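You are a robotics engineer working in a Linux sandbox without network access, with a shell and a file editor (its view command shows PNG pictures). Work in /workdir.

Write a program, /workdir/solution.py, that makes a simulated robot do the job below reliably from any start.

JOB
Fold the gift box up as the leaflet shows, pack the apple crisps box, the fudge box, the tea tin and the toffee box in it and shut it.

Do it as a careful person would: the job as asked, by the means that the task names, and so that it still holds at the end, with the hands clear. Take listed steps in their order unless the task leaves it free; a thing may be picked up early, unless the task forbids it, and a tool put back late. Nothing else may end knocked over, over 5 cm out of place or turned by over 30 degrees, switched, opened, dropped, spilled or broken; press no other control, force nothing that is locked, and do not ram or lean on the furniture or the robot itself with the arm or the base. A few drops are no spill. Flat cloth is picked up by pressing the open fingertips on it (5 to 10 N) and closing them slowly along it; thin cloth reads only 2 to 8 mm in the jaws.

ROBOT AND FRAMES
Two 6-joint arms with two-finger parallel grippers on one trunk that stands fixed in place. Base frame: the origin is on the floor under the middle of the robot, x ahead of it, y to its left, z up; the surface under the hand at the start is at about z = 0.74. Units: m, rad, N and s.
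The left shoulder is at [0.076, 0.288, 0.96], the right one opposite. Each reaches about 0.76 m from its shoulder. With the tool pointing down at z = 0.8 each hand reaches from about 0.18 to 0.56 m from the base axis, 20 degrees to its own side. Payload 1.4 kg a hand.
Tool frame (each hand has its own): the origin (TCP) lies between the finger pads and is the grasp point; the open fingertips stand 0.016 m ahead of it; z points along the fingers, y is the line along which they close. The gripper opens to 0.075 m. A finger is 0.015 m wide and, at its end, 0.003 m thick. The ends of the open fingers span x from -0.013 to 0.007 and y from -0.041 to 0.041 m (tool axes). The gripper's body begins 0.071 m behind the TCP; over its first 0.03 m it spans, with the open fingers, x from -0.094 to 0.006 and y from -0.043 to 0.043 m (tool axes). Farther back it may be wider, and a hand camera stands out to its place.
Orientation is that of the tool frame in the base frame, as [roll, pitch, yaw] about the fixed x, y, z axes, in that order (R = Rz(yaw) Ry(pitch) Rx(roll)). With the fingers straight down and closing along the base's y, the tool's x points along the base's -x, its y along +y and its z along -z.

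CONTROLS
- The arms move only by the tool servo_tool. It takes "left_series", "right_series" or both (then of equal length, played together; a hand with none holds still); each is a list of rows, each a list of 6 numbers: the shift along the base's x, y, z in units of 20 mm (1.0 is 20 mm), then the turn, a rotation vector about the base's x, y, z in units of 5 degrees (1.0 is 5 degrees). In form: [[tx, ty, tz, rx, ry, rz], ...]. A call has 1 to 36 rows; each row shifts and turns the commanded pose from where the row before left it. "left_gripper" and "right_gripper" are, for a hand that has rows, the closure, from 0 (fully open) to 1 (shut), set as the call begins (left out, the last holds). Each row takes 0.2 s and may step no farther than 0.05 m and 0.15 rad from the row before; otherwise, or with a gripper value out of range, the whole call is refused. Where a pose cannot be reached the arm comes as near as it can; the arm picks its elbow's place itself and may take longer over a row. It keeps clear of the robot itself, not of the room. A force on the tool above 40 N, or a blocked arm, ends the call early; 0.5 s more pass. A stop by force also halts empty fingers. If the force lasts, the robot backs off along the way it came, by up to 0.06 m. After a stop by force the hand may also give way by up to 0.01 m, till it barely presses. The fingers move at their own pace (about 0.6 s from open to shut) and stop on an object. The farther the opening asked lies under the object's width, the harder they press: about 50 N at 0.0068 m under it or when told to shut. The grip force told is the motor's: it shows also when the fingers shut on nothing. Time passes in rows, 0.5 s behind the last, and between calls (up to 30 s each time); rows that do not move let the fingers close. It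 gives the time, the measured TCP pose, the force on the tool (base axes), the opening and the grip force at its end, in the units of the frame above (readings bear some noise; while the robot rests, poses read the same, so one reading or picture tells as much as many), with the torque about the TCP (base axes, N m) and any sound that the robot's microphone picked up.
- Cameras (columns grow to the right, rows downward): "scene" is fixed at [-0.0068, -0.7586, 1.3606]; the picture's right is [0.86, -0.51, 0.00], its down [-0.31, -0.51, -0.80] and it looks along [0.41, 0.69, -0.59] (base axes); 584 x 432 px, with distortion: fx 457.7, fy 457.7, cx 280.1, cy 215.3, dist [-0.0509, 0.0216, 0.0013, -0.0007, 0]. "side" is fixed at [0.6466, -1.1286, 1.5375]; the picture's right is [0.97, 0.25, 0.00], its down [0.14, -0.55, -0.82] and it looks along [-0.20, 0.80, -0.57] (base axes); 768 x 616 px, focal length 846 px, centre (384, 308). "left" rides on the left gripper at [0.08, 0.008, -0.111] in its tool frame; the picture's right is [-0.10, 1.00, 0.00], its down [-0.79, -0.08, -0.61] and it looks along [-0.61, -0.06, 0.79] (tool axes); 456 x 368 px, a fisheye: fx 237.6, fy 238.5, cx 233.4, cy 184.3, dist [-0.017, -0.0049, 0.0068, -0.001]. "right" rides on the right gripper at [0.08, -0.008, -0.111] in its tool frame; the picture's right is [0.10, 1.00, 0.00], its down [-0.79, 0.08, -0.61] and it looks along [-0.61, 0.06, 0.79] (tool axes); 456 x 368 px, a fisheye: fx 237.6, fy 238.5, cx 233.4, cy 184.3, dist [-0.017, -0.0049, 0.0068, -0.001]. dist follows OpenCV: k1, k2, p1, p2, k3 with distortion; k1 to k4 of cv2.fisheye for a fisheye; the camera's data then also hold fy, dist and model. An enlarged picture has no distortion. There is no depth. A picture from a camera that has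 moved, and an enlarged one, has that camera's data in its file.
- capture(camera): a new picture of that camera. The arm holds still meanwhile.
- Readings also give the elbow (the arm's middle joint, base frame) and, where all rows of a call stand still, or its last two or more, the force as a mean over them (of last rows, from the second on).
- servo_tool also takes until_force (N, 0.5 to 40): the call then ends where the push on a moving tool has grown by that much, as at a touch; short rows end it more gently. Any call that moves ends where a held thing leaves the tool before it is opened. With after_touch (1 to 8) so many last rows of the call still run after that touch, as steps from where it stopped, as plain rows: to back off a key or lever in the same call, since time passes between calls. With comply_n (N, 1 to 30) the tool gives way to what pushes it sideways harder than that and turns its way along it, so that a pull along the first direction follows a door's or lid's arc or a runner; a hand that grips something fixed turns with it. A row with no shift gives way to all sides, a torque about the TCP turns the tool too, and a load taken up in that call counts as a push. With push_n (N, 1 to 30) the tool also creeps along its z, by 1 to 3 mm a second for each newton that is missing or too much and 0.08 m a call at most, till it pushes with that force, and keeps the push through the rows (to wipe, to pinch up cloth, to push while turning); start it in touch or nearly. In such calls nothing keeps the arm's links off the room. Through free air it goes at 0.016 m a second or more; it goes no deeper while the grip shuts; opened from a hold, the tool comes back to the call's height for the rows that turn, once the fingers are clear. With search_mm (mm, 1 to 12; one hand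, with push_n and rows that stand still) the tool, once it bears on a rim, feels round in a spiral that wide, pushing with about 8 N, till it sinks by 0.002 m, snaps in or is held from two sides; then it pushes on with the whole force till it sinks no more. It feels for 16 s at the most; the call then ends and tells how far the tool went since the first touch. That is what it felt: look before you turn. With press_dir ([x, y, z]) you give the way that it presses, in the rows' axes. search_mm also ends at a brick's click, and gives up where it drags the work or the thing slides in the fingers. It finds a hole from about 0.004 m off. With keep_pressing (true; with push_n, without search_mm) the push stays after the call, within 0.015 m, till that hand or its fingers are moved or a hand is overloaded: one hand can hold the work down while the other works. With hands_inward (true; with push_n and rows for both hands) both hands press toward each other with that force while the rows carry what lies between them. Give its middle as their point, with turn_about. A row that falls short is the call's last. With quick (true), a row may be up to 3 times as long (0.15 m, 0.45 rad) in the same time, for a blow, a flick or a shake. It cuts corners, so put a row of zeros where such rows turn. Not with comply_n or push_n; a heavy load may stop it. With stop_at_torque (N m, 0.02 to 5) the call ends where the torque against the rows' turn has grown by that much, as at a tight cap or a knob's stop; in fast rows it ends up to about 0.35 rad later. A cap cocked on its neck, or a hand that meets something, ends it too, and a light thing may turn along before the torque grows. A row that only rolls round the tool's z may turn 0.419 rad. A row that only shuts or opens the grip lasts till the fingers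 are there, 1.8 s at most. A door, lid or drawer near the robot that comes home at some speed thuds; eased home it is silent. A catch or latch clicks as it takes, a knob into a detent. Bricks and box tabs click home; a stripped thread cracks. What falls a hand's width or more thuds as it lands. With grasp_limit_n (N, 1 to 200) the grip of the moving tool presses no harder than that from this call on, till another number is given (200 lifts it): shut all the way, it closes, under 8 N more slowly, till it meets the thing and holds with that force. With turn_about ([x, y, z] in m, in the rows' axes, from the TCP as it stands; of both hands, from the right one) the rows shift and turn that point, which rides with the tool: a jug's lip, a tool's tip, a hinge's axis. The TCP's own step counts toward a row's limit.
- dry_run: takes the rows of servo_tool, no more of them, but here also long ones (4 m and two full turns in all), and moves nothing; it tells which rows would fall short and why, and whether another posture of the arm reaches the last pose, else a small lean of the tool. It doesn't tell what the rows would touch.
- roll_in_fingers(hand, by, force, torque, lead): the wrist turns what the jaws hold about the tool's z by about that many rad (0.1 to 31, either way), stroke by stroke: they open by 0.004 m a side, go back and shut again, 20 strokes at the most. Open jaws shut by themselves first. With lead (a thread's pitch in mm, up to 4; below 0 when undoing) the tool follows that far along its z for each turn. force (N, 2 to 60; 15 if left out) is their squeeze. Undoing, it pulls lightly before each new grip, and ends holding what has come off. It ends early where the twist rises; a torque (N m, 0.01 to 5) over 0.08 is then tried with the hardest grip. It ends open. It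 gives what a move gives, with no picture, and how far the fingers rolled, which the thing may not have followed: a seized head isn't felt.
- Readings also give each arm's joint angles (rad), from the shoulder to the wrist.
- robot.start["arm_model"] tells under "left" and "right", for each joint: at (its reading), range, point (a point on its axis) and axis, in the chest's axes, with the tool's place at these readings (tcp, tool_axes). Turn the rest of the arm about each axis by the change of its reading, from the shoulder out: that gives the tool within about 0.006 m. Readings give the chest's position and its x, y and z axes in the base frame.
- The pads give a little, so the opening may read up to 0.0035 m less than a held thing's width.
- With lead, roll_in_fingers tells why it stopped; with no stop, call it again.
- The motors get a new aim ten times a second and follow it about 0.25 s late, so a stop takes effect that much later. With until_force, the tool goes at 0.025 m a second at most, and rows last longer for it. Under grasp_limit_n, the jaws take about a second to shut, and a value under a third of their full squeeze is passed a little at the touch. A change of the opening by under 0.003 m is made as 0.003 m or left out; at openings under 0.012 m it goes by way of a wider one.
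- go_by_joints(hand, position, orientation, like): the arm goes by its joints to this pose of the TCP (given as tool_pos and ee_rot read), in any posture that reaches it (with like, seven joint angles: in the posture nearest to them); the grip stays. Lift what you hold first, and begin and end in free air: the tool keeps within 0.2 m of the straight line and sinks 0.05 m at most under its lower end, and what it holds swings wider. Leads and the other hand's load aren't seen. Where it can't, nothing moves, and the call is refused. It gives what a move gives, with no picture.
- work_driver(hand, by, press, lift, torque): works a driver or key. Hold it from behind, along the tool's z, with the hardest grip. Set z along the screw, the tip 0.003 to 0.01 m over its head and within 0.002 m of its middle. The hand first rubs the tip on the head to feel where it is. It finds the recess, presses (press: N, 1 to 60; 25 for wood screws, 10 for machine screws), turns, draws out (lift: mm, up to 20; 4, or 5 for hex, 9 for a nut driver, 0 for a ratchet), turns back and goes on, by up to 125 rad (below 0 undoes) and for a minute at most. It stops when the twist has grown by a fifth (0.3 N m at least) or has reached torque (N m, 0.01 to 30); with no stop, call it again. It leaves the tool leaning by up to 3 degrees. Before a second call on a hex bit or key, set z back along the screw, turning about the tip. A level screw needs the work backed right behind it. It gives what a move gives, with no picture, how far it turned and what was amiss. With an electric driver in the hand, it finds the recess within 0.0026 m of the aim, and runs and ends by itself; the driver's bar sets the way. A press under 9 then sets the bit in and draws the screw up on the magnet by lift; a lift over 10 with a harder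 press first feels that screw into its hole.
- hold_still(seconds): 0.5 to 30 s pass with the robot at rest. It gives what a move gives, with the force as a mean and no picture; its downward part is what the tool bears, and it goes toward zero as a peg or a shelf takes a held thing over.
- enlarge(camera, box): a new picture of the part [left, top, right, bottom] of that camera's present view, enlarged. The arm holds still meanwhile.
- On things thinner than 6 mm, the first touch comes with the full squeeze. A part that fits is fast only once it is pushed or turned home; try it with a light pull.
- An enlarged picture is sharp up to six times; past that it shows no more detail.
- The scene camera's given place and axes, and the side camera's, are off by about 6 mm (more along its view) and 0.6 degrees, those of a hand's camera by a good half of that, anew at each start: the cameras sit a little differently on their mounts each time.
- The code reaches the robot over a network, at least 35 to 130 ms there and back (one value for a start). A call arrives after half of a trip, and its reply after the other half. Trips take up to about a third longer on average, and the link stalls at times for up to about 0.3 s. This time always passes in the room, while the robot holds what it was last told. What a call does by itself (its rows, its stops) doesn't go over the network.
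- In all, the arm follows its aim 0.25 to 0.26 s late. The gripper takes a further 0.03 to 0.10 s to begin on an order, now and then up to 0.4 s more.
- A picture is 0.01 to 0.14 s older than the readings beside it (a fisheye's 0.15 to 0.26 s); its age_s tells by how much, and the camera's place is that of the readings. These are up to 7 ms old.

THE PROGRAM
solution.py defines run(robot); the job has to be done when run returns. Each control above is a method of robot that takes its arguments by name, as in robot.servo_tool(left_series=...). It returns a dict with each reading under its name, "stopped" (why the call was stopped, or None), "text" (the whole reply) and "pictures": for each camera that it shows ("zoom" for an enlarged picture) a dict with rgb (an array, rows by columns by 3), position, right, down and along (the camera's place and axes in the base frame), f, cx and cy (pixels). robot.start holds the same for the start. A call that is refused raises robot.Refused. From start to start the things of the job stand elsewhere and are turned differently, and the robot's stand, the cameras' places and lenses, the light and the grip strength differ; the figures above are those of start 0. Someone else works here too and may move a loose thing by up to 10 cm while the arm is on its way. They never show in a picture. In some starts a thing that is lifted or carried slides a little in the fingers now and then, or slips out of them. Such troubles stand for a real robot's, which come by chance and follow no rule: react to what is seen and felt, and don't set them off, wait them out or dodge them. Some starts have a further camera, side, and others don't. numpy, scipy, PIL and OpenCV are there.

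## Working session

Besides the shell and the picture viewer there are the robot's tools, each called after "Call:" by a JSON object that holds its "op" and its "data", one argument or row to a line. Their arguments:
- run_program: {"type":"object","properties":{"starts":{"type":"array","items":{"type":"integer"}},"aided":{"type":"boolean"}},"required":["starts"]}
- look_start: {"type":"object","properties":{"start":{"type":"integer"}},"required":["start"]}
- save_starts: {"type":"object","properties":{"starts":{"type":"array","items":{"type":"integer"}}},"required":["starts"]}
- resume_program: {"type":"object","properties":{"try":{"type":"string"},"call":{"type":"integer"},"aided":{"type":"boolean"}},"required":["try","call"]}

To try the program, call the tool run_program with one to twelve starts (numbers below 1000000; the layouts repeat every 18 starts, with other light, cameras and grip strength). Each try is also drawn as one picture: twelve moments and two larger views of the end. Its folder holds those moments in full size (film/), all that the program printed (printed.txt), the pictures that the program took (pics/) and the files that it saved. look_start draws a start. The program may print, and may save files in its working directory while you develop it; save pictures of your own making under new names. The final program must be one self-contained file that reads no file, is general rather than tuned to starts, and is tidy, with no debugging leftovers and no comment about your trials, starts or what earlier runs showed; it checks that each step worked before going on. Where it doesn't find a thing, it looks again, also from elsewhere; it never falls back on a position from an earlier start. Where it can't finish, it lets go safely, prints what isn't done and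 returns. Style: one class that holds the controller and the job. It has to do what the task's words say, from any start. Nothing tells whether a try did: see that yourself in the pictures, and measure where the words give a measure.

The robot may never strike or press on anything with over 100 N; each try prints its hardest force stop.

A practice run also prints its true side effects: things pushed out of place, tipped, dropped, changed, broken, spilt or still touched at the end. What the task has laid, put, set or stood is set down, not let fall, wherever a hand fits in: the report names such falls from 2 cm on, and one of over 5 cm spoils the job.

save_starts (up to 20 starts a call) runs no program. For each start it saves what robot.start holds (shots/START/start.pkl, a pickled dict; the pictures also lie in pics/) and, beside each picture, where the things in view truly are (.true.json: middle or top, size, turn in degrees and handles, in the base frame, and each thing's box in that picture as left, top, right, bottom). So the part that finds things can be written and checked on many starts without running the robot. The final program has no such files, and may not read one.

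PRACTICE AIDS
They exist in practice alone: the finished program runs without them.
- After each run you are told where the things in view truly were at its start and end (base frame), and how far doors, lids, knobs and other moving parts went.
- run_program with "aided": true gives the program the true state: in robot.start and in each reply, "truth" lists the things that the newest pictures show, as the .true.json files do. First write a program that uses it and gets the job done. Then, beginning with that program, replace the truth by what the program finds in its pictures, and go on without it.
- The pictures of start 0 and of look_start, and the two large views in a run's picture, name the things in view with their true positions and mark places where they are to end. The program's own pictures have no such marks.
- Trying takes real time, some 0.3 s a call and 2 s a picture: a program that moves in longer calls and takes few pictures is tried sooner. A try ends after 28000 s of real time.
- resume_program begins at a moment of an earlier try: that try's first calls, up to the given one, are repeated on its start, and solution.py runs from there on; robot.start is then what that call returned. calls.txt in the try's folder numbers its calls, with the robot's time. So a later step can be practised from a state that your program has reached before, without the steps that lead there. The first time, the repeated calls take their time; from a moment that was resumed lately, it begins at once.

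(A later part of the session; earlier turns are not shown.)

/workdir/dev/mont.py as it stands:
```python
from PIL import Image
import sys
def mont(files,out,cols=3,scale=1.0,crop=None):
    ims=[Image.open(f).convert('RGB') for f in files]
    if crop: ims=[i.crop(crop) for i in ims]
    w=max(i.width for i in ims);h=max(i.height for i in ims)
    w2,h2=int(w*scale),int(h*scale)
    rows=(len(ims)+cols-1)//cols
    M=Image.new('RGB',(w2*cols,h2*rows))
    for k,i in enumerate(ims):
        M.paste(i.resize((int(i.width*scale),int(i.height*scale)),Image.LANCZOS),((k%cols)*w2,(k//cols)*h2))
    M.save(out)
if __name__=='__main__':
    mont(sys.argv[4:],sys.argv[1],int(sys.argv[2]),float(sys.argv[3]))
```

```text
truly, at the end (base frame, m): gift box middle [0.437, -0.002, 0.741], turned -91.0 degrees; apple crisps box middle [0.475, 0.043, 0.758], turned 89.0 degrees; gift box inside top [0.441, -0.002, 0.743], turned -91.0 degrees; fudge box middle [0.473, -0.033, 0.756], turned 89.0 degrees; tea tin middle [0.42, -0.041, 0.759], turned 87.0 degrees; toffee box middle [0.422, 0.034, 0.755], turned -92.0 degrees; gift box right wall top middle [0.435, -0.102, 0.804], turned to 90.6 degrees (shut 90.0, open 0.0); gift box left wall top middle [0.439, 0.099, 0.805], turned to 86.7 degrees (shut 90.0, open 0.0); gift box left front ear middle [0.405, 0.099, 0.772], turned to 89.5 degrees (shut 90.0, open 0.0); gift box right outer wall middle [0.435, -0.105, 0.773], turned to 89.6 degrees (shut 90.0, open 0.0); gift box right inner wall middle [0.435, -0.098, 0.773], turned to 88.7 degrees (shut 90.0, open 0.0); gift box right lid wing middle [0.436, -0.094, 0.779], turned to 89.0 degrees (shut 90.0, open 0.0); gift box left outer wall middle [0.439, 0.102, 0.773], turned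 to 89.6 degrees (shut 90.0, open 0.0); gift box left inner wall middle [0.439, 0.095, 0.774], turned to 92.6 degrees (shut 90.0, open 0.0); gift box left lid wing middle [0.439, 0.091, 0.779], turned to 89.0 degrees (shut 90.0, open 0.0); gift box right back ear middle [0.469, -0.102, 0.771], turned to 89.6 degrees (shut 90.0, open 0.0)
truly, parts that move: gift box right front ear turns from 90 (shut) to 0 (open) degrees: -0 at the start, -78.9 to 172 on the way, 89.5 at the end; gift box left front ear turns from 90 (shut) to 0 (open) degrees: -0 at the start, -78.9 to 172 on the way, 89.5 at the end; gift box right outer wall turns from 90 (shut) to 0 (open) degrees: 0 at the start, 0 to 90.4 on the way, 89.6 at the end; gift box left outer wall turns from 90 (shut) to 0 (open) degrees: 0 at the start, 0 to 90.3 on the way, 89.6 at the end; gift box right wall top turns from 90 (shut) to 0 (open) degrees: 0 at the start, 0 to 108.2 on the way, 90.6 at the end; gift box left wall top turns from 90 (shut) to 0 (open) degrees: 0 at the start, 0 to 95.5 on the way, 86.7 at the end; gift box right inner wall turns from 90 (shut) to 0 (open) degrees: 0 at the start, -1.4 to 110.1 on the way, 88.7 at the end; gift box left inner wall turns from 90 (shut) to 0 (open) degrees: 0 at the start, -1.1 to 114.1 on the way, 92.6 at the end
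The box is folded, packed and shut.

start 70: the program ran to its end; ended at 1084 s after 618 calls; force stops 0; side effects: none; picture: runs/116_start70/film.png
truly, at the start (base frame, m): gift box middle [0.248, 0.049, 0.741], turned -69.0 degrees; apple crisps box middle [0.44, 0.392, 0.755], turned 29.0 degrees; gift box inside top [0.252, 0.051, 0.743], turned -69.0 degrees; fudge box middle [0.281, 0.407, 0.753], turned 106.0 degrees; tea tin middle [0.544, -0.263, 0.756], turned 13.0 degrees; toffee box middle [0.259, -0.307, 0.752], turned -44.0 degrees; gift box right outer wall middle [0.297, -0.077, 0.741], turned to 0.0 degrees (shut 90.0, open 0.0); gift box right wall top middle [0.31, -0.109, 0.741], turned to 0.0 degrees (shut 90.0, open 0.0); gift box right inner wall middle [0.322, -0.141, 0.741], turned to 0.0 degrees (shut 90.0, open 0.0); gift box right back ear middle [0.38, -0.036, 0.741], turned to 0.0 degrees (shut 90.0, open 0.0); gift box right front ear middle [0.209, -0.103, 0.741], turned to -0.0 degrees (shut 90.0, open 0.0); gift box left back ear middle [0.287, 0.201, 0.741], turned to 0.0 degrees (shut 90.0, open 0.0); gift box left lid wing middle [0.379, 0.224, 0.741], turned to 0.0 degrees (shut 90.0, open 0.0); gift box back wall middle [0.335, 0.083, 0.741], turned to -0.0 degrees (shut 90.0, open 0.0); gift box right lid wing middle [0.463, 0.009, 0.741], turned to 0.0 degrees (shut 90.0, open 0.0); gift box front wall middle [0.162, 0.015, 0.741], turned to 0.0 degrees (shut 90.0, open 0.0)
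truly, at the end (base frame, m): gift box middle [0.439, 0.0, 0.741], turned -90.0 degrees; apple crisps box middle [0.477, 0.045, 0.758], turned -90.0 degrees; gift box inside top [0.443, 0.0, 0.743], turned -90.0 degrees; fudge box middle [0.477, -0.034, 0.756], turned 90.0 degrees; tea tin middle [0.419, -0.042, 0.759], turned 89.0 degrees; toffee box middle [0.42, 0.034, 0.755], turned -91.0 degrees; gift box right wall top middle [0.439, -0.1, 0.804], turned to 90.8 degrees (shut 90.0, open 0.0); gift box left wall top middle [0.44, 0.101, 0.804], turned to 93.6 degrees (shut 90.0, open 0.0); gift box right front ear middle [0.405, -0.1, 0.772], turned to 89.5 degrees (shut 90.0, open 0.0); gift box right outer wall middle [0.439, -0.103, 0.773], turned to 89.6 degrees (shut 90.0, open 0.0); gift box left outer wall middle [0.44, 0.104, 0.773], turned to 89.6 degrees (shut 90.0, open 0.0); gift box right inner wall middle [0.439, -0.096, 0.773], turned to 88.5 degrees (shut 90.0, open 0.0); gift box right lid wing middle [0.439, -0.092, 0.779], turned to 89.0 degrees (shut 90.0, open 0.0); gift box left inner wall middle [0.44, 0.097, 0.773], turned to 85.7 degrees (shut 90.0, open 0.0); gift box left lid wing middle [0.44, 0.093, 0.779], turned to 89.0 degrees (shut 90.0, open 0.0); gift box right back ear middle [0.473, -0.1, 0.771], turned to 89.6 degrees (shut 90.0, open 0.0)
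truly, parts that move: gift box right outer wall turns from 90 (shut) to 0 (open) degrees: 0 at the start, 0 to 90.4 on the way, 89.6 at the end; gift box right wall top turns from 90 (shut) to 0 (open) degrees: 0 at the start, 0 to 110.3 on the way, 90.8 at the end; gift box right inner wall turns from 90 (shut) to 0 (open) degrees: 0 at the start, -1.6 to 109.7 on the way, 88.5 at the end; gift box right back ear turns from 90 (shut) to 0 (open) degrees: 0 at the start, 0 to 172 on the way, 89.6 at the end; gift box right front ear turns from 90 (shut) to 0 (open) degrees: -0 at the start, -78.8 to 172 on the way, 89.5 at the end; gift box left back ear turns from 90 (shut) to 0 (open) degrees: 0 at the start, 0 to 172 on the way, 89.6 at the end; gift box left lid wing turns from 90 (shut) to 0 (open) degrees: 0 at the start, -4.5 to 94.2 on the way, 89 at the end; gift box back wall turns from 90 (shut) to 0 (open) degrees: -0 at the start, -0.2 to 92.2 on the way, 91.1 at the end
The box is folded, packed and shut.

start 71: the program ran to its end; ended at 1112 s after 629 calls; force stops 0; side effects: none; picture: runs/116_start71/film.png
truly, at the start (base frame, m): gift box middle [0.305, 0.053, 0.741], turned -94.0 degrees; apple crisps box middle [0.312, 0.455, 0.755], turned -164.0 degrees; gift box inside top [0.309, 0.053, 0.743], turned -94.0 degrees; fudge box middle [0.474, 0.261, 0.753], turned -81.0 degrees; tea tin middle [0.39, -0.176, 0.756], turned 65.0 degrees; toffee box middle [0.351, -0.291, 0.752], turned 168.0 degrees; gift box right outer wall middle [0.295, -0.081, 0.741], turned to 0.0 degrees (shut 90.0, open 0.0); gift box left wall top middle [0.317, 0.223, 0.741], turned to 0.0 degrees (shut 90.0, open 0.0); gift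 box right wall top middle [0.292, -0.116, 0.741], turned to 0.0 degrees (shut 90.0, open 0.0); gift box left outer wall middle [0.314, 0.188, 0.741], turned to 0.0 degrees (shut 90.0, open 0.0); gift box left inner wall middle [0.319, 0.257, 0.741], turned to 0.0 degrees (shut 90.0, open 0.0); gift box right back ear middle [0.387, -0.08, 0.741], turned to 0.0 degrees (shut 90.0, open 0.0); gift box right inner wall middle [0.29, -0.15, 0.741], turned to 0.0 degrees (shut 90.0, open 0.0); gift box left back ear middle [0.405, 0.174, 0.741], turned to 0.0 degrees (shut 90.0, open 0.0); gift box left front ear middle [0.222, 0.187, 0.741], turned to -0.0 degrees (shut 90.0, open 0.0); gift box right front ear middle [0.204, -0.067, 0.741], turned to -0.0 degrees (shut 90.0, open 0.0)
truly, at the end (base frame, m): gift box middle [0.436, 0.004, 0.741], turned -91.0 degrees; apple crisps box middle [0.472, 0.048, 0.758], turned 90.0 degrees; gift box inside top [0.44, 0.004, 0.743], turned -91.0 degrees; fudge box middle [0.474, -0.03, 0.756], turned 89.0 degrees; tea tin middle [0.418, -0.036, 0.759], turned 88.0 degrees; toffee box middle [0.418, 0.041, 0.755], turned 89.0 degrees; gift box right wall top middle [0.436, -0.097, 0.805], turned to 90.2 degrees (shut 90.0, open 0.0); gift box right front ear middle [0.401, -0.096, 0.772], turned to 89.5 degrees (shut 90.0, open 0.0); gift box left wall top middle [0.437, 0.104, 0.804], turned to 94.1 degrees (shut 90.0, open 0.0); gift box left front ear middle [0.403, 0.104, 0.772], turned to 89.5 degrees (shut 90.0, open 0.0); gift box right outer wall middle [0.435, -0.1, 0.773], turned to 89.6 degrees (shut 90.0, open 0.0); gift box right inner wall middle [0.436, -0.093, 0.773], turned to 89.2 degrees (shut 90.0, open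 0.0); gift box left outer wall middle [0.437, 0.107, 0.773], turned to 89.6 degrees (shut 90.0, open 0.0); gift box right lid wing middle [0.436, -0.089, 0.779], turned to 89.0 degrees (shut 90.0, open 0.0); gift box left inner wall middle [0.437, 0.1, 0.773], turned to 85.2 degrees (shut 90.0, open 0.0); gift box left lid wing middle [0.438, 0.096, 0.779], turned to 89.0 degrees (shut 90.0, open 0.0)
truly, parts that move: gift box right outer wall turns from 90 (shut) to 0 (open) degrees: 0 at the start, 0 to 90.4 on the way, 89.6 at the end; gift box left wall top turns from 90 (shut) to 0 (open) degrees: 0 at the start, 0 to 106.4 on the way, 94.1 at the end; gift box right wall top turns from 90 (shut) to 0 (open) degrees: 0 at the start, 0 to 112.5 on the way, 90.2 at the end; gift box left outer wall turns from 90 (shut) to 0 (open) degrees: 0 at the start, 0 to 90.3 on the way, 89.6 at the end; gift box left inner wall turns from 90 (shut) to 0 (open) degrees: 0 at the start, -1.7 to 110.4 on the way, 85.2 at the end; gift box right back ear turns from 90 (shut) to 0 (open) degrees: 0 at the start, 0 to 172 on the way, 89.6 at the end; gift box right inner wall turns from 90 (shut) to 0 (open) degrees: 0 at the start, -1.7 to 108.6 on the way, 89.2 at the end; gift box left back ear turns from 90 (shut) to 0 (open) degrees: 0 at the start, 0 to 172 on the way, 89.6 at the end
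The box is folded, packed and shut.

start 72: the program ran to its end; ended at 1118 s after 606 calls; force stops 0; side effects: none; picture: runs/116_start72/film.png
truly, at the start (base frame, m): gift box middle [0.342, -0.112, 0.741], turned -74.0 degrees; apple crisps box middle [0.467, 0.264, 0.755], turned 56.0 degrees; gift box inside top [0.346, -0.111, 0.743], turned -74.0 degrees; fudge box middle [0.469, 0.147, 0.753], turned 85.0 degrees; tea tin middle [0.338, -0.477, 0.756], turned -158.0 degrees; toffee box middle [0.572, -0.274, 0.752], turned 176.0 degrees; gift box front wall middle [0.252, -0.137, 0.741], turned to 0.0 degrees (shut 90.0, open 0.0); gift box right front ear middle [0.287, -0.259, 0.741], turned to -0.0 degrees (shut 90.0, open 0.0); gift box right outer wall middle [0.378, -0.242, 0.741], turned to 0.0 degrees (shut 90.0, open 0.0); gift box right wall top middle [0.387, -0.275, 0.741], turned to 0.0 degrees (shut 90.0, open 0.0); gift box right inner wall middle [0.396, -0.308, 0.741], turned to 0.0 degrees (shut 90.0, open 0.0); gift box back wall middle [0.431, -0.087, 0.741], turned to -0.0 degrees (shut 90.0, open 0.0); gift box left front ear middle [0.219, -0.014, 0.741], turned to -0.0 degrees (shut 90.0, open 0.0); gift box right back ear middle [0.464, -0.21, 0.741], turned to 0.0 degrees (shut 90.0, open 0.0); gift box left outer wall middle [0.306, 0.018, 0.741], turned to 0.0 degrees (shut 90.0, open 0.0); gift box left wall top middle [0.296, 0.052, 0.741], turned to 0.0 degrees (shut 90.0, open 0.0)
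truly, at the end (base frame, m): gift box middle [0.446, 0.0, 0.741], turned -89.0 degrees; apple crisps box middle [0.481, 0.041, 0.758], turned -89.0 degrees; gift box inside top [0.45, 0.0, 0.743], turned -89.0 degrees; fudge box middle [0.483, -0.034, 0.756], turned -89.0 degrees; tea tin middle [0.427, -0.041, 0.759], turned -91.0 degrees; toffee box middle [0.427, 0.033, 0.755], turned -91.0 degrees; gift box left wall top middle [0.445, 0.1, 0.805], turned to 86.4 degrees (shut 90.0, open 0.0); gift box right wall top middle [0.448, -0.1, 0.805], turned to 89.0 degrees (shut 90.0, open 0.0); gift box left front ear middle [0.41, 0.1, 0.772], turned to 89.5 degrees (shut 90.0, open 0.0); gift box right front ear middle [0.413, -0.1, 0.772], turned to 89.5 degrees (shut 90.0, open 0.0); gift box left outer wall middle [0.445, 0.104, 0.773], turned to 89.6 degrees (shut 90.0, open 0.0); gift box right outer wall middle [0.448, -0.103, 0.773], turned to 89.6 degrees (shut 90.0, open 0.0); gift box left inner wall middle [0.445, 0.097, 0.774], turned to 93.0 degrees (shut 90.0, open 0.0); gift box left lid wing middle [0.445, 0.093, 0.779], turned to 89.0 degrees (shut 90.0, open 0.0); gift box right inner wall middle [0.447, -0.096, 0.774], turned to 90.4 degrees (shut 90.0, open 0.0); gift box right lid wing middle [0.448, -0.092, 0.779], turned to 89.0 degrees (shut 90.0, open 0.0)
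truly, parts that move: gift box front wall turns from 90 (shut) to 0 (open) degrees: 0 at the start, 0 to 161.3 on the way, 89.2 at the end; gift box right front ear turns from 90 (shut) to 0 (open) degrees: -0 at the start, -78.4 to 172 on the way, 89.5 at the end; gift box right outer wall turns from 90 (shut) to 0 (open) degrees: 0 at the start, 0 to 90.4 on the way, 89.6 at the end; gift box right wall top turns from 90 (shut) to 0 (open) degrees: 0 at the start, 0 to 98.6 on the way, 89 at the end; gift box right inner wall turns from 90 (shut) to 0 (open) degrees: 0 at the start, -0.8 to 110 on the way, 90.4 at the end; gift box back wall turns from 90 (shut) to 0 (open) degrees: -0 at the start, -0.2 to 92.2 on the way, 91.2 at the end; gift box left front ear turns from 90 (shut) to 0 (open) degrees: -0 at the start, -78.4 to 172 on the way, 89.5 at the end; gift box right back ear turns from 90 (shut) to 0 (open) degrees: 0 at the start, 0 to 172 on the way, 89.6 at the end
The box is folded, packed and shut.

start 73: the program ran to its end; ended at 1065 s after 583 calls; force stops 0; side effects: none; picture: runs/116_start73/film.png
truly, at the start (base frame, m): gift box middle [0.353, 0.136, 0.741], turned -106.0 degrees; apple crisps box middle [0.522, 0.425, 0.755], turned -43.0 degrees; gift box inside top [0.357, 0.135, 0.743], turned -106.0 degrees; fudge box middle [0.54, 0.287, 0.753], turned 6.0 degrees; tea tin middle [0.472, -0.351, 0.756], turned 117.0 degrees; toffee box middle [0.602, -0.275, 0.752], turned -156.0 degrees; gift box left front ear middle [0.301, 0.284, 0.741], turned to -0.0 degrees (shut 90.0, open 0.0); gift box left outer wall middle [0.391, 0.265, 0.741], turned to 0.0 degrees (shut 90.0, open 0.0); gift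 box front wall middle [0.264, 0.162, 0.741], turned to 0.0 degrees (shut 90.0, open 0.0); gift box left wall top middle [0.401, 0.299, 0.741], turned to 0.0 degrees (shut 90.0, open 0.0); gift box left inner wall middle [0.411, 0.332, 0.741], turned to 0.0 degrees (shut 90.0, open 0.0); gift box left back ear middle [0.477, 0.232, 0.741], turned to 0.0 degrees (shut 90.0, open 0.0); gift box back wall middle [0.443, 0.11, 0.741], turned to -0.0 degrees (shut 90.0, open 0.0); gift box right front ear middle [0.23, 0.039, 0.741], turned to -0.0 degrees (shut 90.0, open 0.0); gift box right outer wall middle [0.315, 0.006, 0.741], turned to 0.0 degrees (shut 90.0, open 0.0); gift box left lid wing middle [0.564, 0.194, 0.741], turned to 0.0 degrees (shut 90.0, open 0.0)
truly, at the end (base frame, m): gift box middle [0.428, -0.001, 0.741], turned -90.0 degrees; apple crisps box middle [0.465, 0.043, 0.758], turned -90.0 degrees; gift box inside top [0.432, -0.001, 0.743], turned -90.0 degrees; fudge box middle [0.466, -0.033, 0.756], turned -90.0 degrees; tea tin middle [0.411, -0.044, 0.759], turned -91.0 degrees; toffee box middle [0.411, 0.033, 0.755], turned 88.0 degrees; gift box right wall top middle [0.427, -0.101, 0.805], turned to 89.2 degrees (shut 90.0, open 0.0); gift box right front ear middle [0.393, -0.101, 0.772], turned to 89.5 degrees (shut 90.0, open 0.0); gift box left wall top middle [0.428, 0.099, 0.805], turned to 87.1 degrees (shut 90.0, open 0.0); gift box left front ear middle [0.394, 0.099, 0.772], turned to 89.5 degrees (shut 90.0, open 0.0); gift box right outer wall middle [0.427, -0.104, 0.773], turned to 89.6 degrees (shut 90.0, open 0.0); gift box right inner wall middle [0.427, -0.097, 0.774], turned to 90.1 degrees (shut 90.0, open 0.0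); gift box right lid wing middle [0.428, -0.093, 0.779], turned to 89.0 degrees (shut 90.0, open 0.0); gift box left outer wall middle [0.428, 0.103, 0.773], turned to 89.6 degrees (shut 90.0, open 0.0); gift box left inner wall middle [0.428, 0.095, 0.774], turned to 92.3 degrees (shut 90.0, open 0.0); gift box left lid wing middle [0.428, 0.091, 0.779], turned to 89.0 degrees (shut 90.0, open 0.0)
truly, parts that move: gift box left front ear turns from 90 (shut) to 0 (open) degrees: -0 at the start, -78.8 to 172 on the way, 89.5 at the end; gift box left outer wall turns from 90 (shut) to 0 (open) degrees: 0 at the start, 0 to 90.3 on the way, 89.6 at the end; gift box front wall turns from 90 (shut) to 0 (open) degrees: 0 at the start, 0 to 161.4 on the way, 89.2 at the end; gift box left wall top turns from 90 (shut) to 0 (open) degrees: 0 at the start, 0 to 100.6 on the way, 87.1 at the end; gift box left inner wall turns from 90 (shut) to 0 (open) degrees: 0 at the start, -0.9 to 110.6 on the way, 92.3 at the end; gift box left back ear turns from 90 (shut) to 0 (open) degrees: 0 at the start, 0 to 172 on the way, 89.6 at the end; gift box back wall turns from 90 (shut) to 0 (open) degrees: -0 at the start, -0.2 to 92.2 on the way, 91.2 at the end; gift box right front ear turns from 90 (shut) to 0 (open) degrees: -0 at the start, -78.8 to 172 on the way, 89.5 at the end
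The box is folded, packed and shut.

start 74: the program ran to its end; ended at 1124 s after 630 calls; force stops 0; side effects: none; picture: runs/116_start74/film.png
truly, at the start (base frame, m): gift box middle [0.318, -0.043, 0.741], turned -59.0 degrees; apple crisps box middle [0.395, 0.31, 0.755], turned 5.0 degrees; gift box inside top [0.322, -0.041, 0.743], turned -59.0 degrees; fudge box middle [0.599, 0.378, 0.753], turned 95.0 degrees; tea tin middle [0.624, -0.303, 0.756], turned -35.0 degrees; toffee box middle [0.53, -0.193, 0.752], turned 110.0 degrees; gift box left back ear middle [0.332, 0.113, 0.741], turned to 0.0 degrees (shut 90.0, open 0.0); gift box left lid wing middle [0.418, 0.151, 0.741], turned to 0.0 degrees (shut 90.0, open 0.0); gift box left wall top middle [0.231, 0.103, 0.741], turned to 0.0 degrees (shut 90.0, open 0.0); gift box left inner wall middle [0.214, 0.132, 0.741], turned to 0.0 degrees (shut 90.0, open 0.0); gift box left outer wall middle [0.249, 0.073, 0.741], turned to 0.0 degrees (shut 90.0, open 0.0); gift box lid middle [0.477, 0.051, 0.741], turned to -0.0 degrees (shut 90.0, open 0.0); gift box back wall middle [0.398, 0.005, 0.741], turned to -0.0 degrees (shut 90.0, open 0.0); gift box tuck flap middle [0.552, 0.096, 0.741], turned to -0.0 degrees (shut 90.0, open 0.0); gift box left front ear middle [0.174, 0.019, 0.741], turned to -0.0 degrees (shut 90.0, open 0.0); gift box right front ear middle [0.305, -0.2, 0.741], turned to -0.0 degrees (shut 90.0, open 0.0)
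truly, at the end (base frame, m): gift box middle [0.439, 0.001, 0.741], turned -90.0 degrees; apple crisps box middle [0.475, 0.047, 0.758], turned -90.0 degrees; gift box inside top [0.443, 0.001, 0.743], turned -90.0 degrees; fudge box middle [0.477, -0.031, 0.756], turned -91.0 degrees; tea tin middle [0.421, -0.04, 0.759], turned -92.0 degrees; toffee box middle [0.422, 0.037, 0.755], turned 89.0 degrees; gift box right wall top middle [0.438, -0.099, 0.805], turned to 90.3 degrees (shut 90.0, open 0.0); gift box left wall top middle [0.44, 0.101, 0.804], turned to 93.7 degrees (shut 90.0, open 0.0); gift box left front ear middle [0.405, 0.102, 0.772], turned to 89.5 degrees (shut 90.0, open 0.0); gift box right outer wall middle [0.438, -0.102, 0.773], turned to 89.6 degrees (shut 90.0, open 0.0); gift box left outer wall middle [0.44, 0.105, 0.773], turned to 89.6 degrees (shut 90.0, open 0.0); gift box right inner wall middle [0.439, -0.095, 0.773], turned to 89.0 degrees (shut 90.0, open 0.0); gift box right lid wing middle [0.439, -0.091, 0.779], turned to 89.0 degrees (shut 90.0, open 0.0); gift box left inner wall middle [0.439, 0.098, 0.773], turned to 85.6 degrees (shut 90.0, open 0.0); gift box left lid wing middle [0.44, 0.094, 0.779], turned to 89.0 degrees (shut 90.0, open 0.0); gift box left back ear middle [0.473, 0.101, 0.771], turned to 89.6 degrees (shut 90.0, open 0.0)
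truly, parts that move: gift box left back ear turns from 90 (shut) to 0 (open) degrees: 0 at the start, 0 to 172 on the way, 89.6 at the end; gift box left lid wing turns from 90 (shut) to 0 (open) degrees: 0 at the start, -4.7 to 93 on the way, 89 at the end; gift box left wall top turns from 90 (shut) to 0 (open) degrees: 0 at the start, 0 to 101.6 on the way, 93.7 at the end; gift box left inner wall turns from 90 (shut) to 0 (open) degrees: 0 at the start, -1.5 to 110.2 on the way, 85.6 at the end; gift box left outer wall turns from 90 (shut) to 0 (open) degrees: 0 at the start, 0 to 90.4 on the way, 89.6 at the end; gift box lid turns from 90 (shut) to 0 (open) degrees: -0 at the start, -4.9 to 91 on the way, 91 at the end; gift box back wall turns from 90 (shut) to 0 (open) degrees: -0 at the start, -0 to 92.2 on the way, 91.2 at the end; gift box tuck flap turns from 90 (shut) to 0 (open) degrees: -0 at the start, -6.1 to 121.7 on the way, 88.6 at the end
The box is folded, packed and shut.

start 75: the program ran to its end; ended at 1137 s after 640 calls; force stops 0; side effects: none; picture: runs/116_start75/film.png
truly, at the start (base frame, m): gift box middle [0.404, -0.202, 0.741], turned -60.0 degrees; apple crisps box middle [0.638, 0.273, 0.755], turned -42.0 degrees; gift box inside top [0.408, -0.2, 0.743], turned -60.0 degrees; fudge box middle [0.512, 0.107, 0.753], turned 18.0 degrees; tea tin middle [0.645, -0.379, 0.756], turned 169.0 degrees; toffee box middle [0.626, -0.567, 0.752], turned 85.0 degrees; gift box left inner wall middle [0.301, -0.026, 0.741], turned to 0.0 degrees (shut 90.0, open 0.0); gift box left wall top middle [0.318, -0.056, 0.741], turned to 0.0 degrees (shut 90.0, open 0.0); gift box left outer wall middle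 [0.336, -0.086, 0.741], turned to 0.0 degrees (shut 90.0, open 0.0); gift box left back ear middle [0.419, -0.046, 0.741], turned to 0.0 degrees (shut 90.0, open 0.0); gift box left front ear middle [0.261, -0.138, 0.741], turned to -0.0 degrees (shut 90.0, open 0.0); gift box front wall middle [0.324, -0.249, 0.741], turned to 0.0 degrees (shut 90.0, open 0.0); gift box right front ear middle [0.389, -0.358, 0.741], turned to -0.0 degrees (shut 90.0, open 0.0); gift box left lid wing middle [0.506, -0.009, 0.741], turned to 0.0 degrees (shut 90.0, open 0.0); gift box right outer wall middle [0.472, -0.319, 0.741], turned to 0.0 degrees (shut 90.0, open 0.0); gift box back wall middle [0.485, -0.155, 0.741], turned to -0.0 degrees (shut 90.0, open 0.0)
truly, at the end (base frame, m): gift box middle [0.44, 0.001, 0.741], turned -90.0 degrees; apple crisps box middle [0.477, 0.045, 0.758], turned 91.0 degrees; gift box inside top [0.444, 0.001, 0.743], turned -90.0 degrees; fudge box middle [0.477, -0.031, 0.756], turned -91.0 degrees; tea tin middle [0.42, -0.038, 0.759], turned 88.0 degrees; toffee box middle [0.422, 0.035, 0.755], turned 88.0 degrees; gift box right wall top middle [0.44, -0.1, 0.805], turned to 89.1 degrees (shut 90.0, open 0.0); gift box right front ear middle [0.405, -0.099, 0.772], turned to 89.5 degrees (shut 90.0, open 0.0); gift box left wall top middle [0.441, 0.101, 0.804], turned to 93.8 degrees (shut 90.0, open 0.0); gift box left front ear middle [0.406, 0.101, 0.772], turned to 89.5 degrees (shut 90.0, open 0.0); gift box right outer wall middle [0.44, -0.103, 0.773], turned to 89.6 degrees (shut 90.0, open 0.0); gift box left outer wall middle [0.441, 0.104, 0.773], turned to 89.6 degrees (shut 90.0, open 0.0); gift box right inner wall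 middle [0.44, -0.096, 0.774], turned to 90.2 degrees (shut 90.0, open 0.0); gift box right lid wing middle [0.44, -0.092, 0.779], turned to 89.0 degrees (shut 90.0, open 0.0); gift box left inner wall middle [0.441, 0.097, 0.773], turned to 85.6 degrees (shut 90.0, open 0.0); gift box left lid wing middle [0.441, 0.093, 0.779], turned to 89.0 degrees (shut 90.0, open 0.0)
truly, parts that move: gift box left inner wall turns from 90 (shut) to 0 (open) degrees: 0 at the start, -1.6 to 110.7 on the way, 85.6 at the end; gift box left wall top turns from 90 (shut) to 0 (open) degrees: 0 at the start, 0 to 98.4 on the way, 93.8 at the end; gift box left outer wall turns from 90 (shut) to 0 (open) degrees: 0 at the start, 0 to 90.4 on the way, 89.6 at the end; gift box left back ear turns from 90 (shut) to 0 (open) degrees: 0 at the start, 0 to 172 on the way, 89.6 at the end; gift box left front ear turns from 90 (shut) to 0 (open) degrees: -0 at the start, -78.5 to 172 on the way, 89.5 at the end; gift box front wall turns from 90 (shut) to 0 (open) degrees: 0 at the start, 0 to 161.3 on the way, 89.2 at the end; gift box right front ear turns from 90 (shut) to 0 (open) degrees: -0 at the start, -78.5 to 172 on the way, 89.5 at the end; gift box left lid wing turns from 90 (shut) to 0 (open) degrees: 0 at the start, -4.7 to 94.4 on the way, 89 at the end
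The box is folded, packed and shut.
```

```bash
cd /workdir; cmp solution.py bak/solution_116.py && cmp solution.py runs/116_start75/solution.py && echo same
F=""; for s in 54 57 66 67 68 69 70 71 72 73 74 75; do F="$F $(ls runs/116_start$s/pics/*_right.png | tail -1)"; done; python3 dev/mont.py /tmp/end116.png 4 0.85 $F
cat runs/116_start*/printed.txt | sort | uniq -c; grep -nE "#D|open\(|pickle|imwrite|truth|np\.load|^import|^from|^class" solution.py; grep -nE "^\s*#" solution.py | grep -v -- '-----'
```

```text
same
     12 The box is folded, packed and shut.
8:import itertools
10:import cv2
11:import numpy as np
12:from scipy.ndimage import map_coordinates
13:from scipy.optimize import least_squares
14:from scipy.spatial.distance import cdist
15:from scipy.spatial.transform import Rotation
157:class GiftBoxJob:
21:# The robot. Points of the hand are given in the tool's axes, from between the fingertips.
34:# Expected size of an arm's errors: joint zeros, base shift and turn, camera shift and turn.
38:# From where the left hand looks at the blank to calibrate itself: the angles of tilt(), height, and u aimed at.
45:# The blank's left half: name -> (parent, point of the crease, axis that folds it up, outline).
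72:# Where the box is brought to, so that both hands reach its side walls: x, y and heading.
77:# In packing order: name -> (length, width and height; range of hue in degrees; least saturation).
342:            # A stop makes both commands the measured poses, so a hand that held still must press anew.
379:            # An arm that trails far behind also counts as blocked, so go on once more at half the pace.
430:        # The camera flattens highlights, which shifts the hue of a brightly lit thing.
1306:        # Shut jaws bring the tabs over their slots, but their friction takes up the palm's force
1307:        # unless a moment levers the palm down about the fingertips. Open jaws let started tabs go home.
```

View /tmp/end116.png

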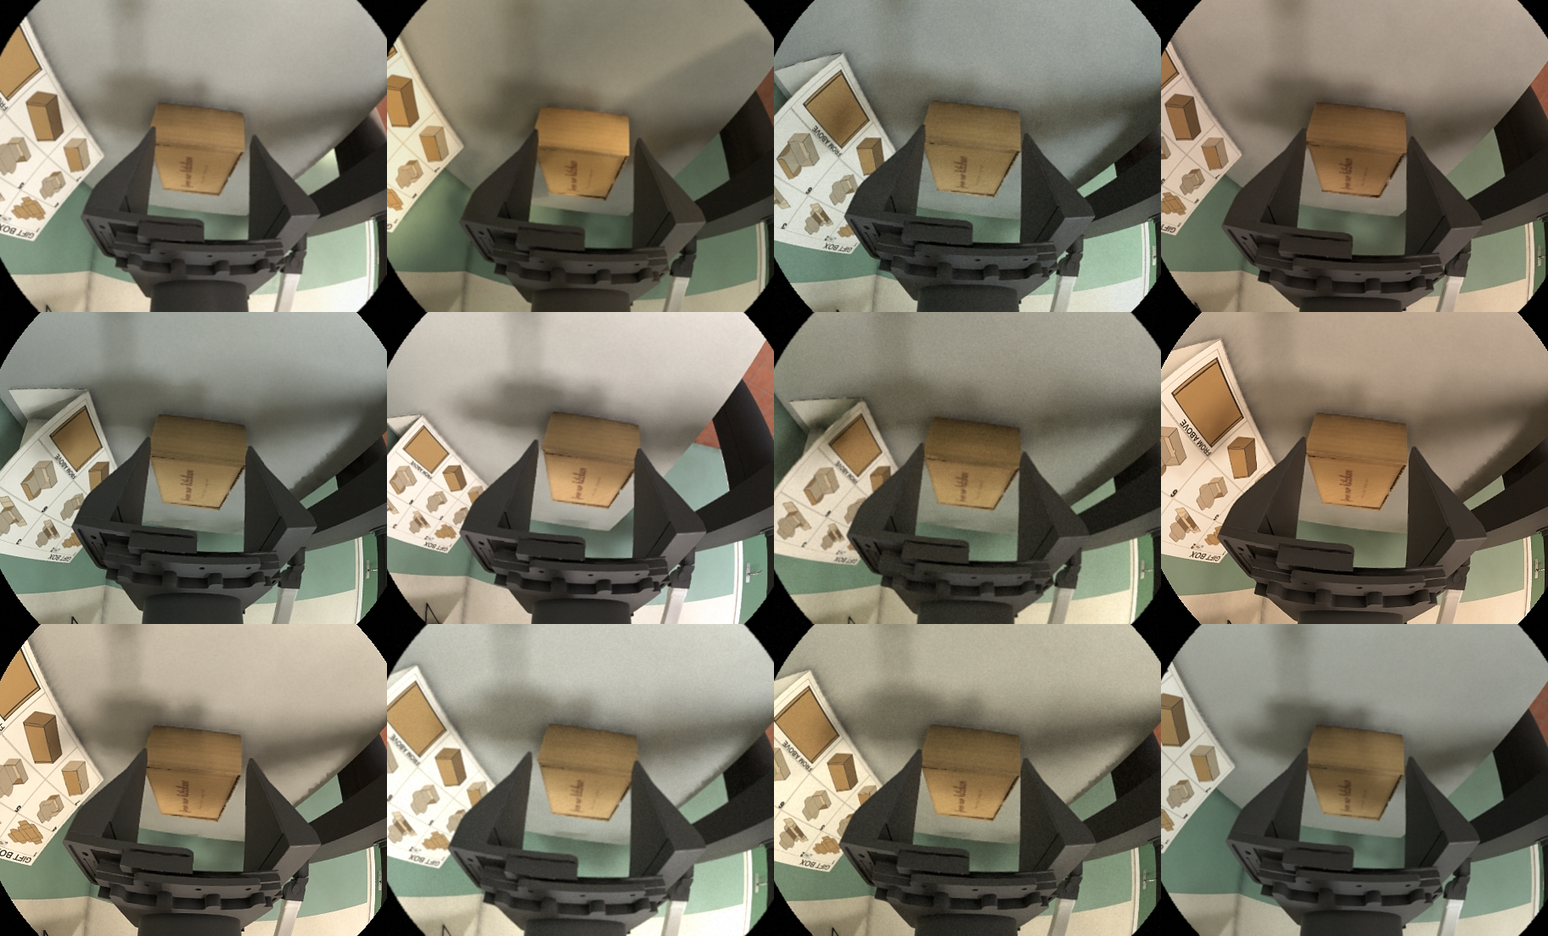

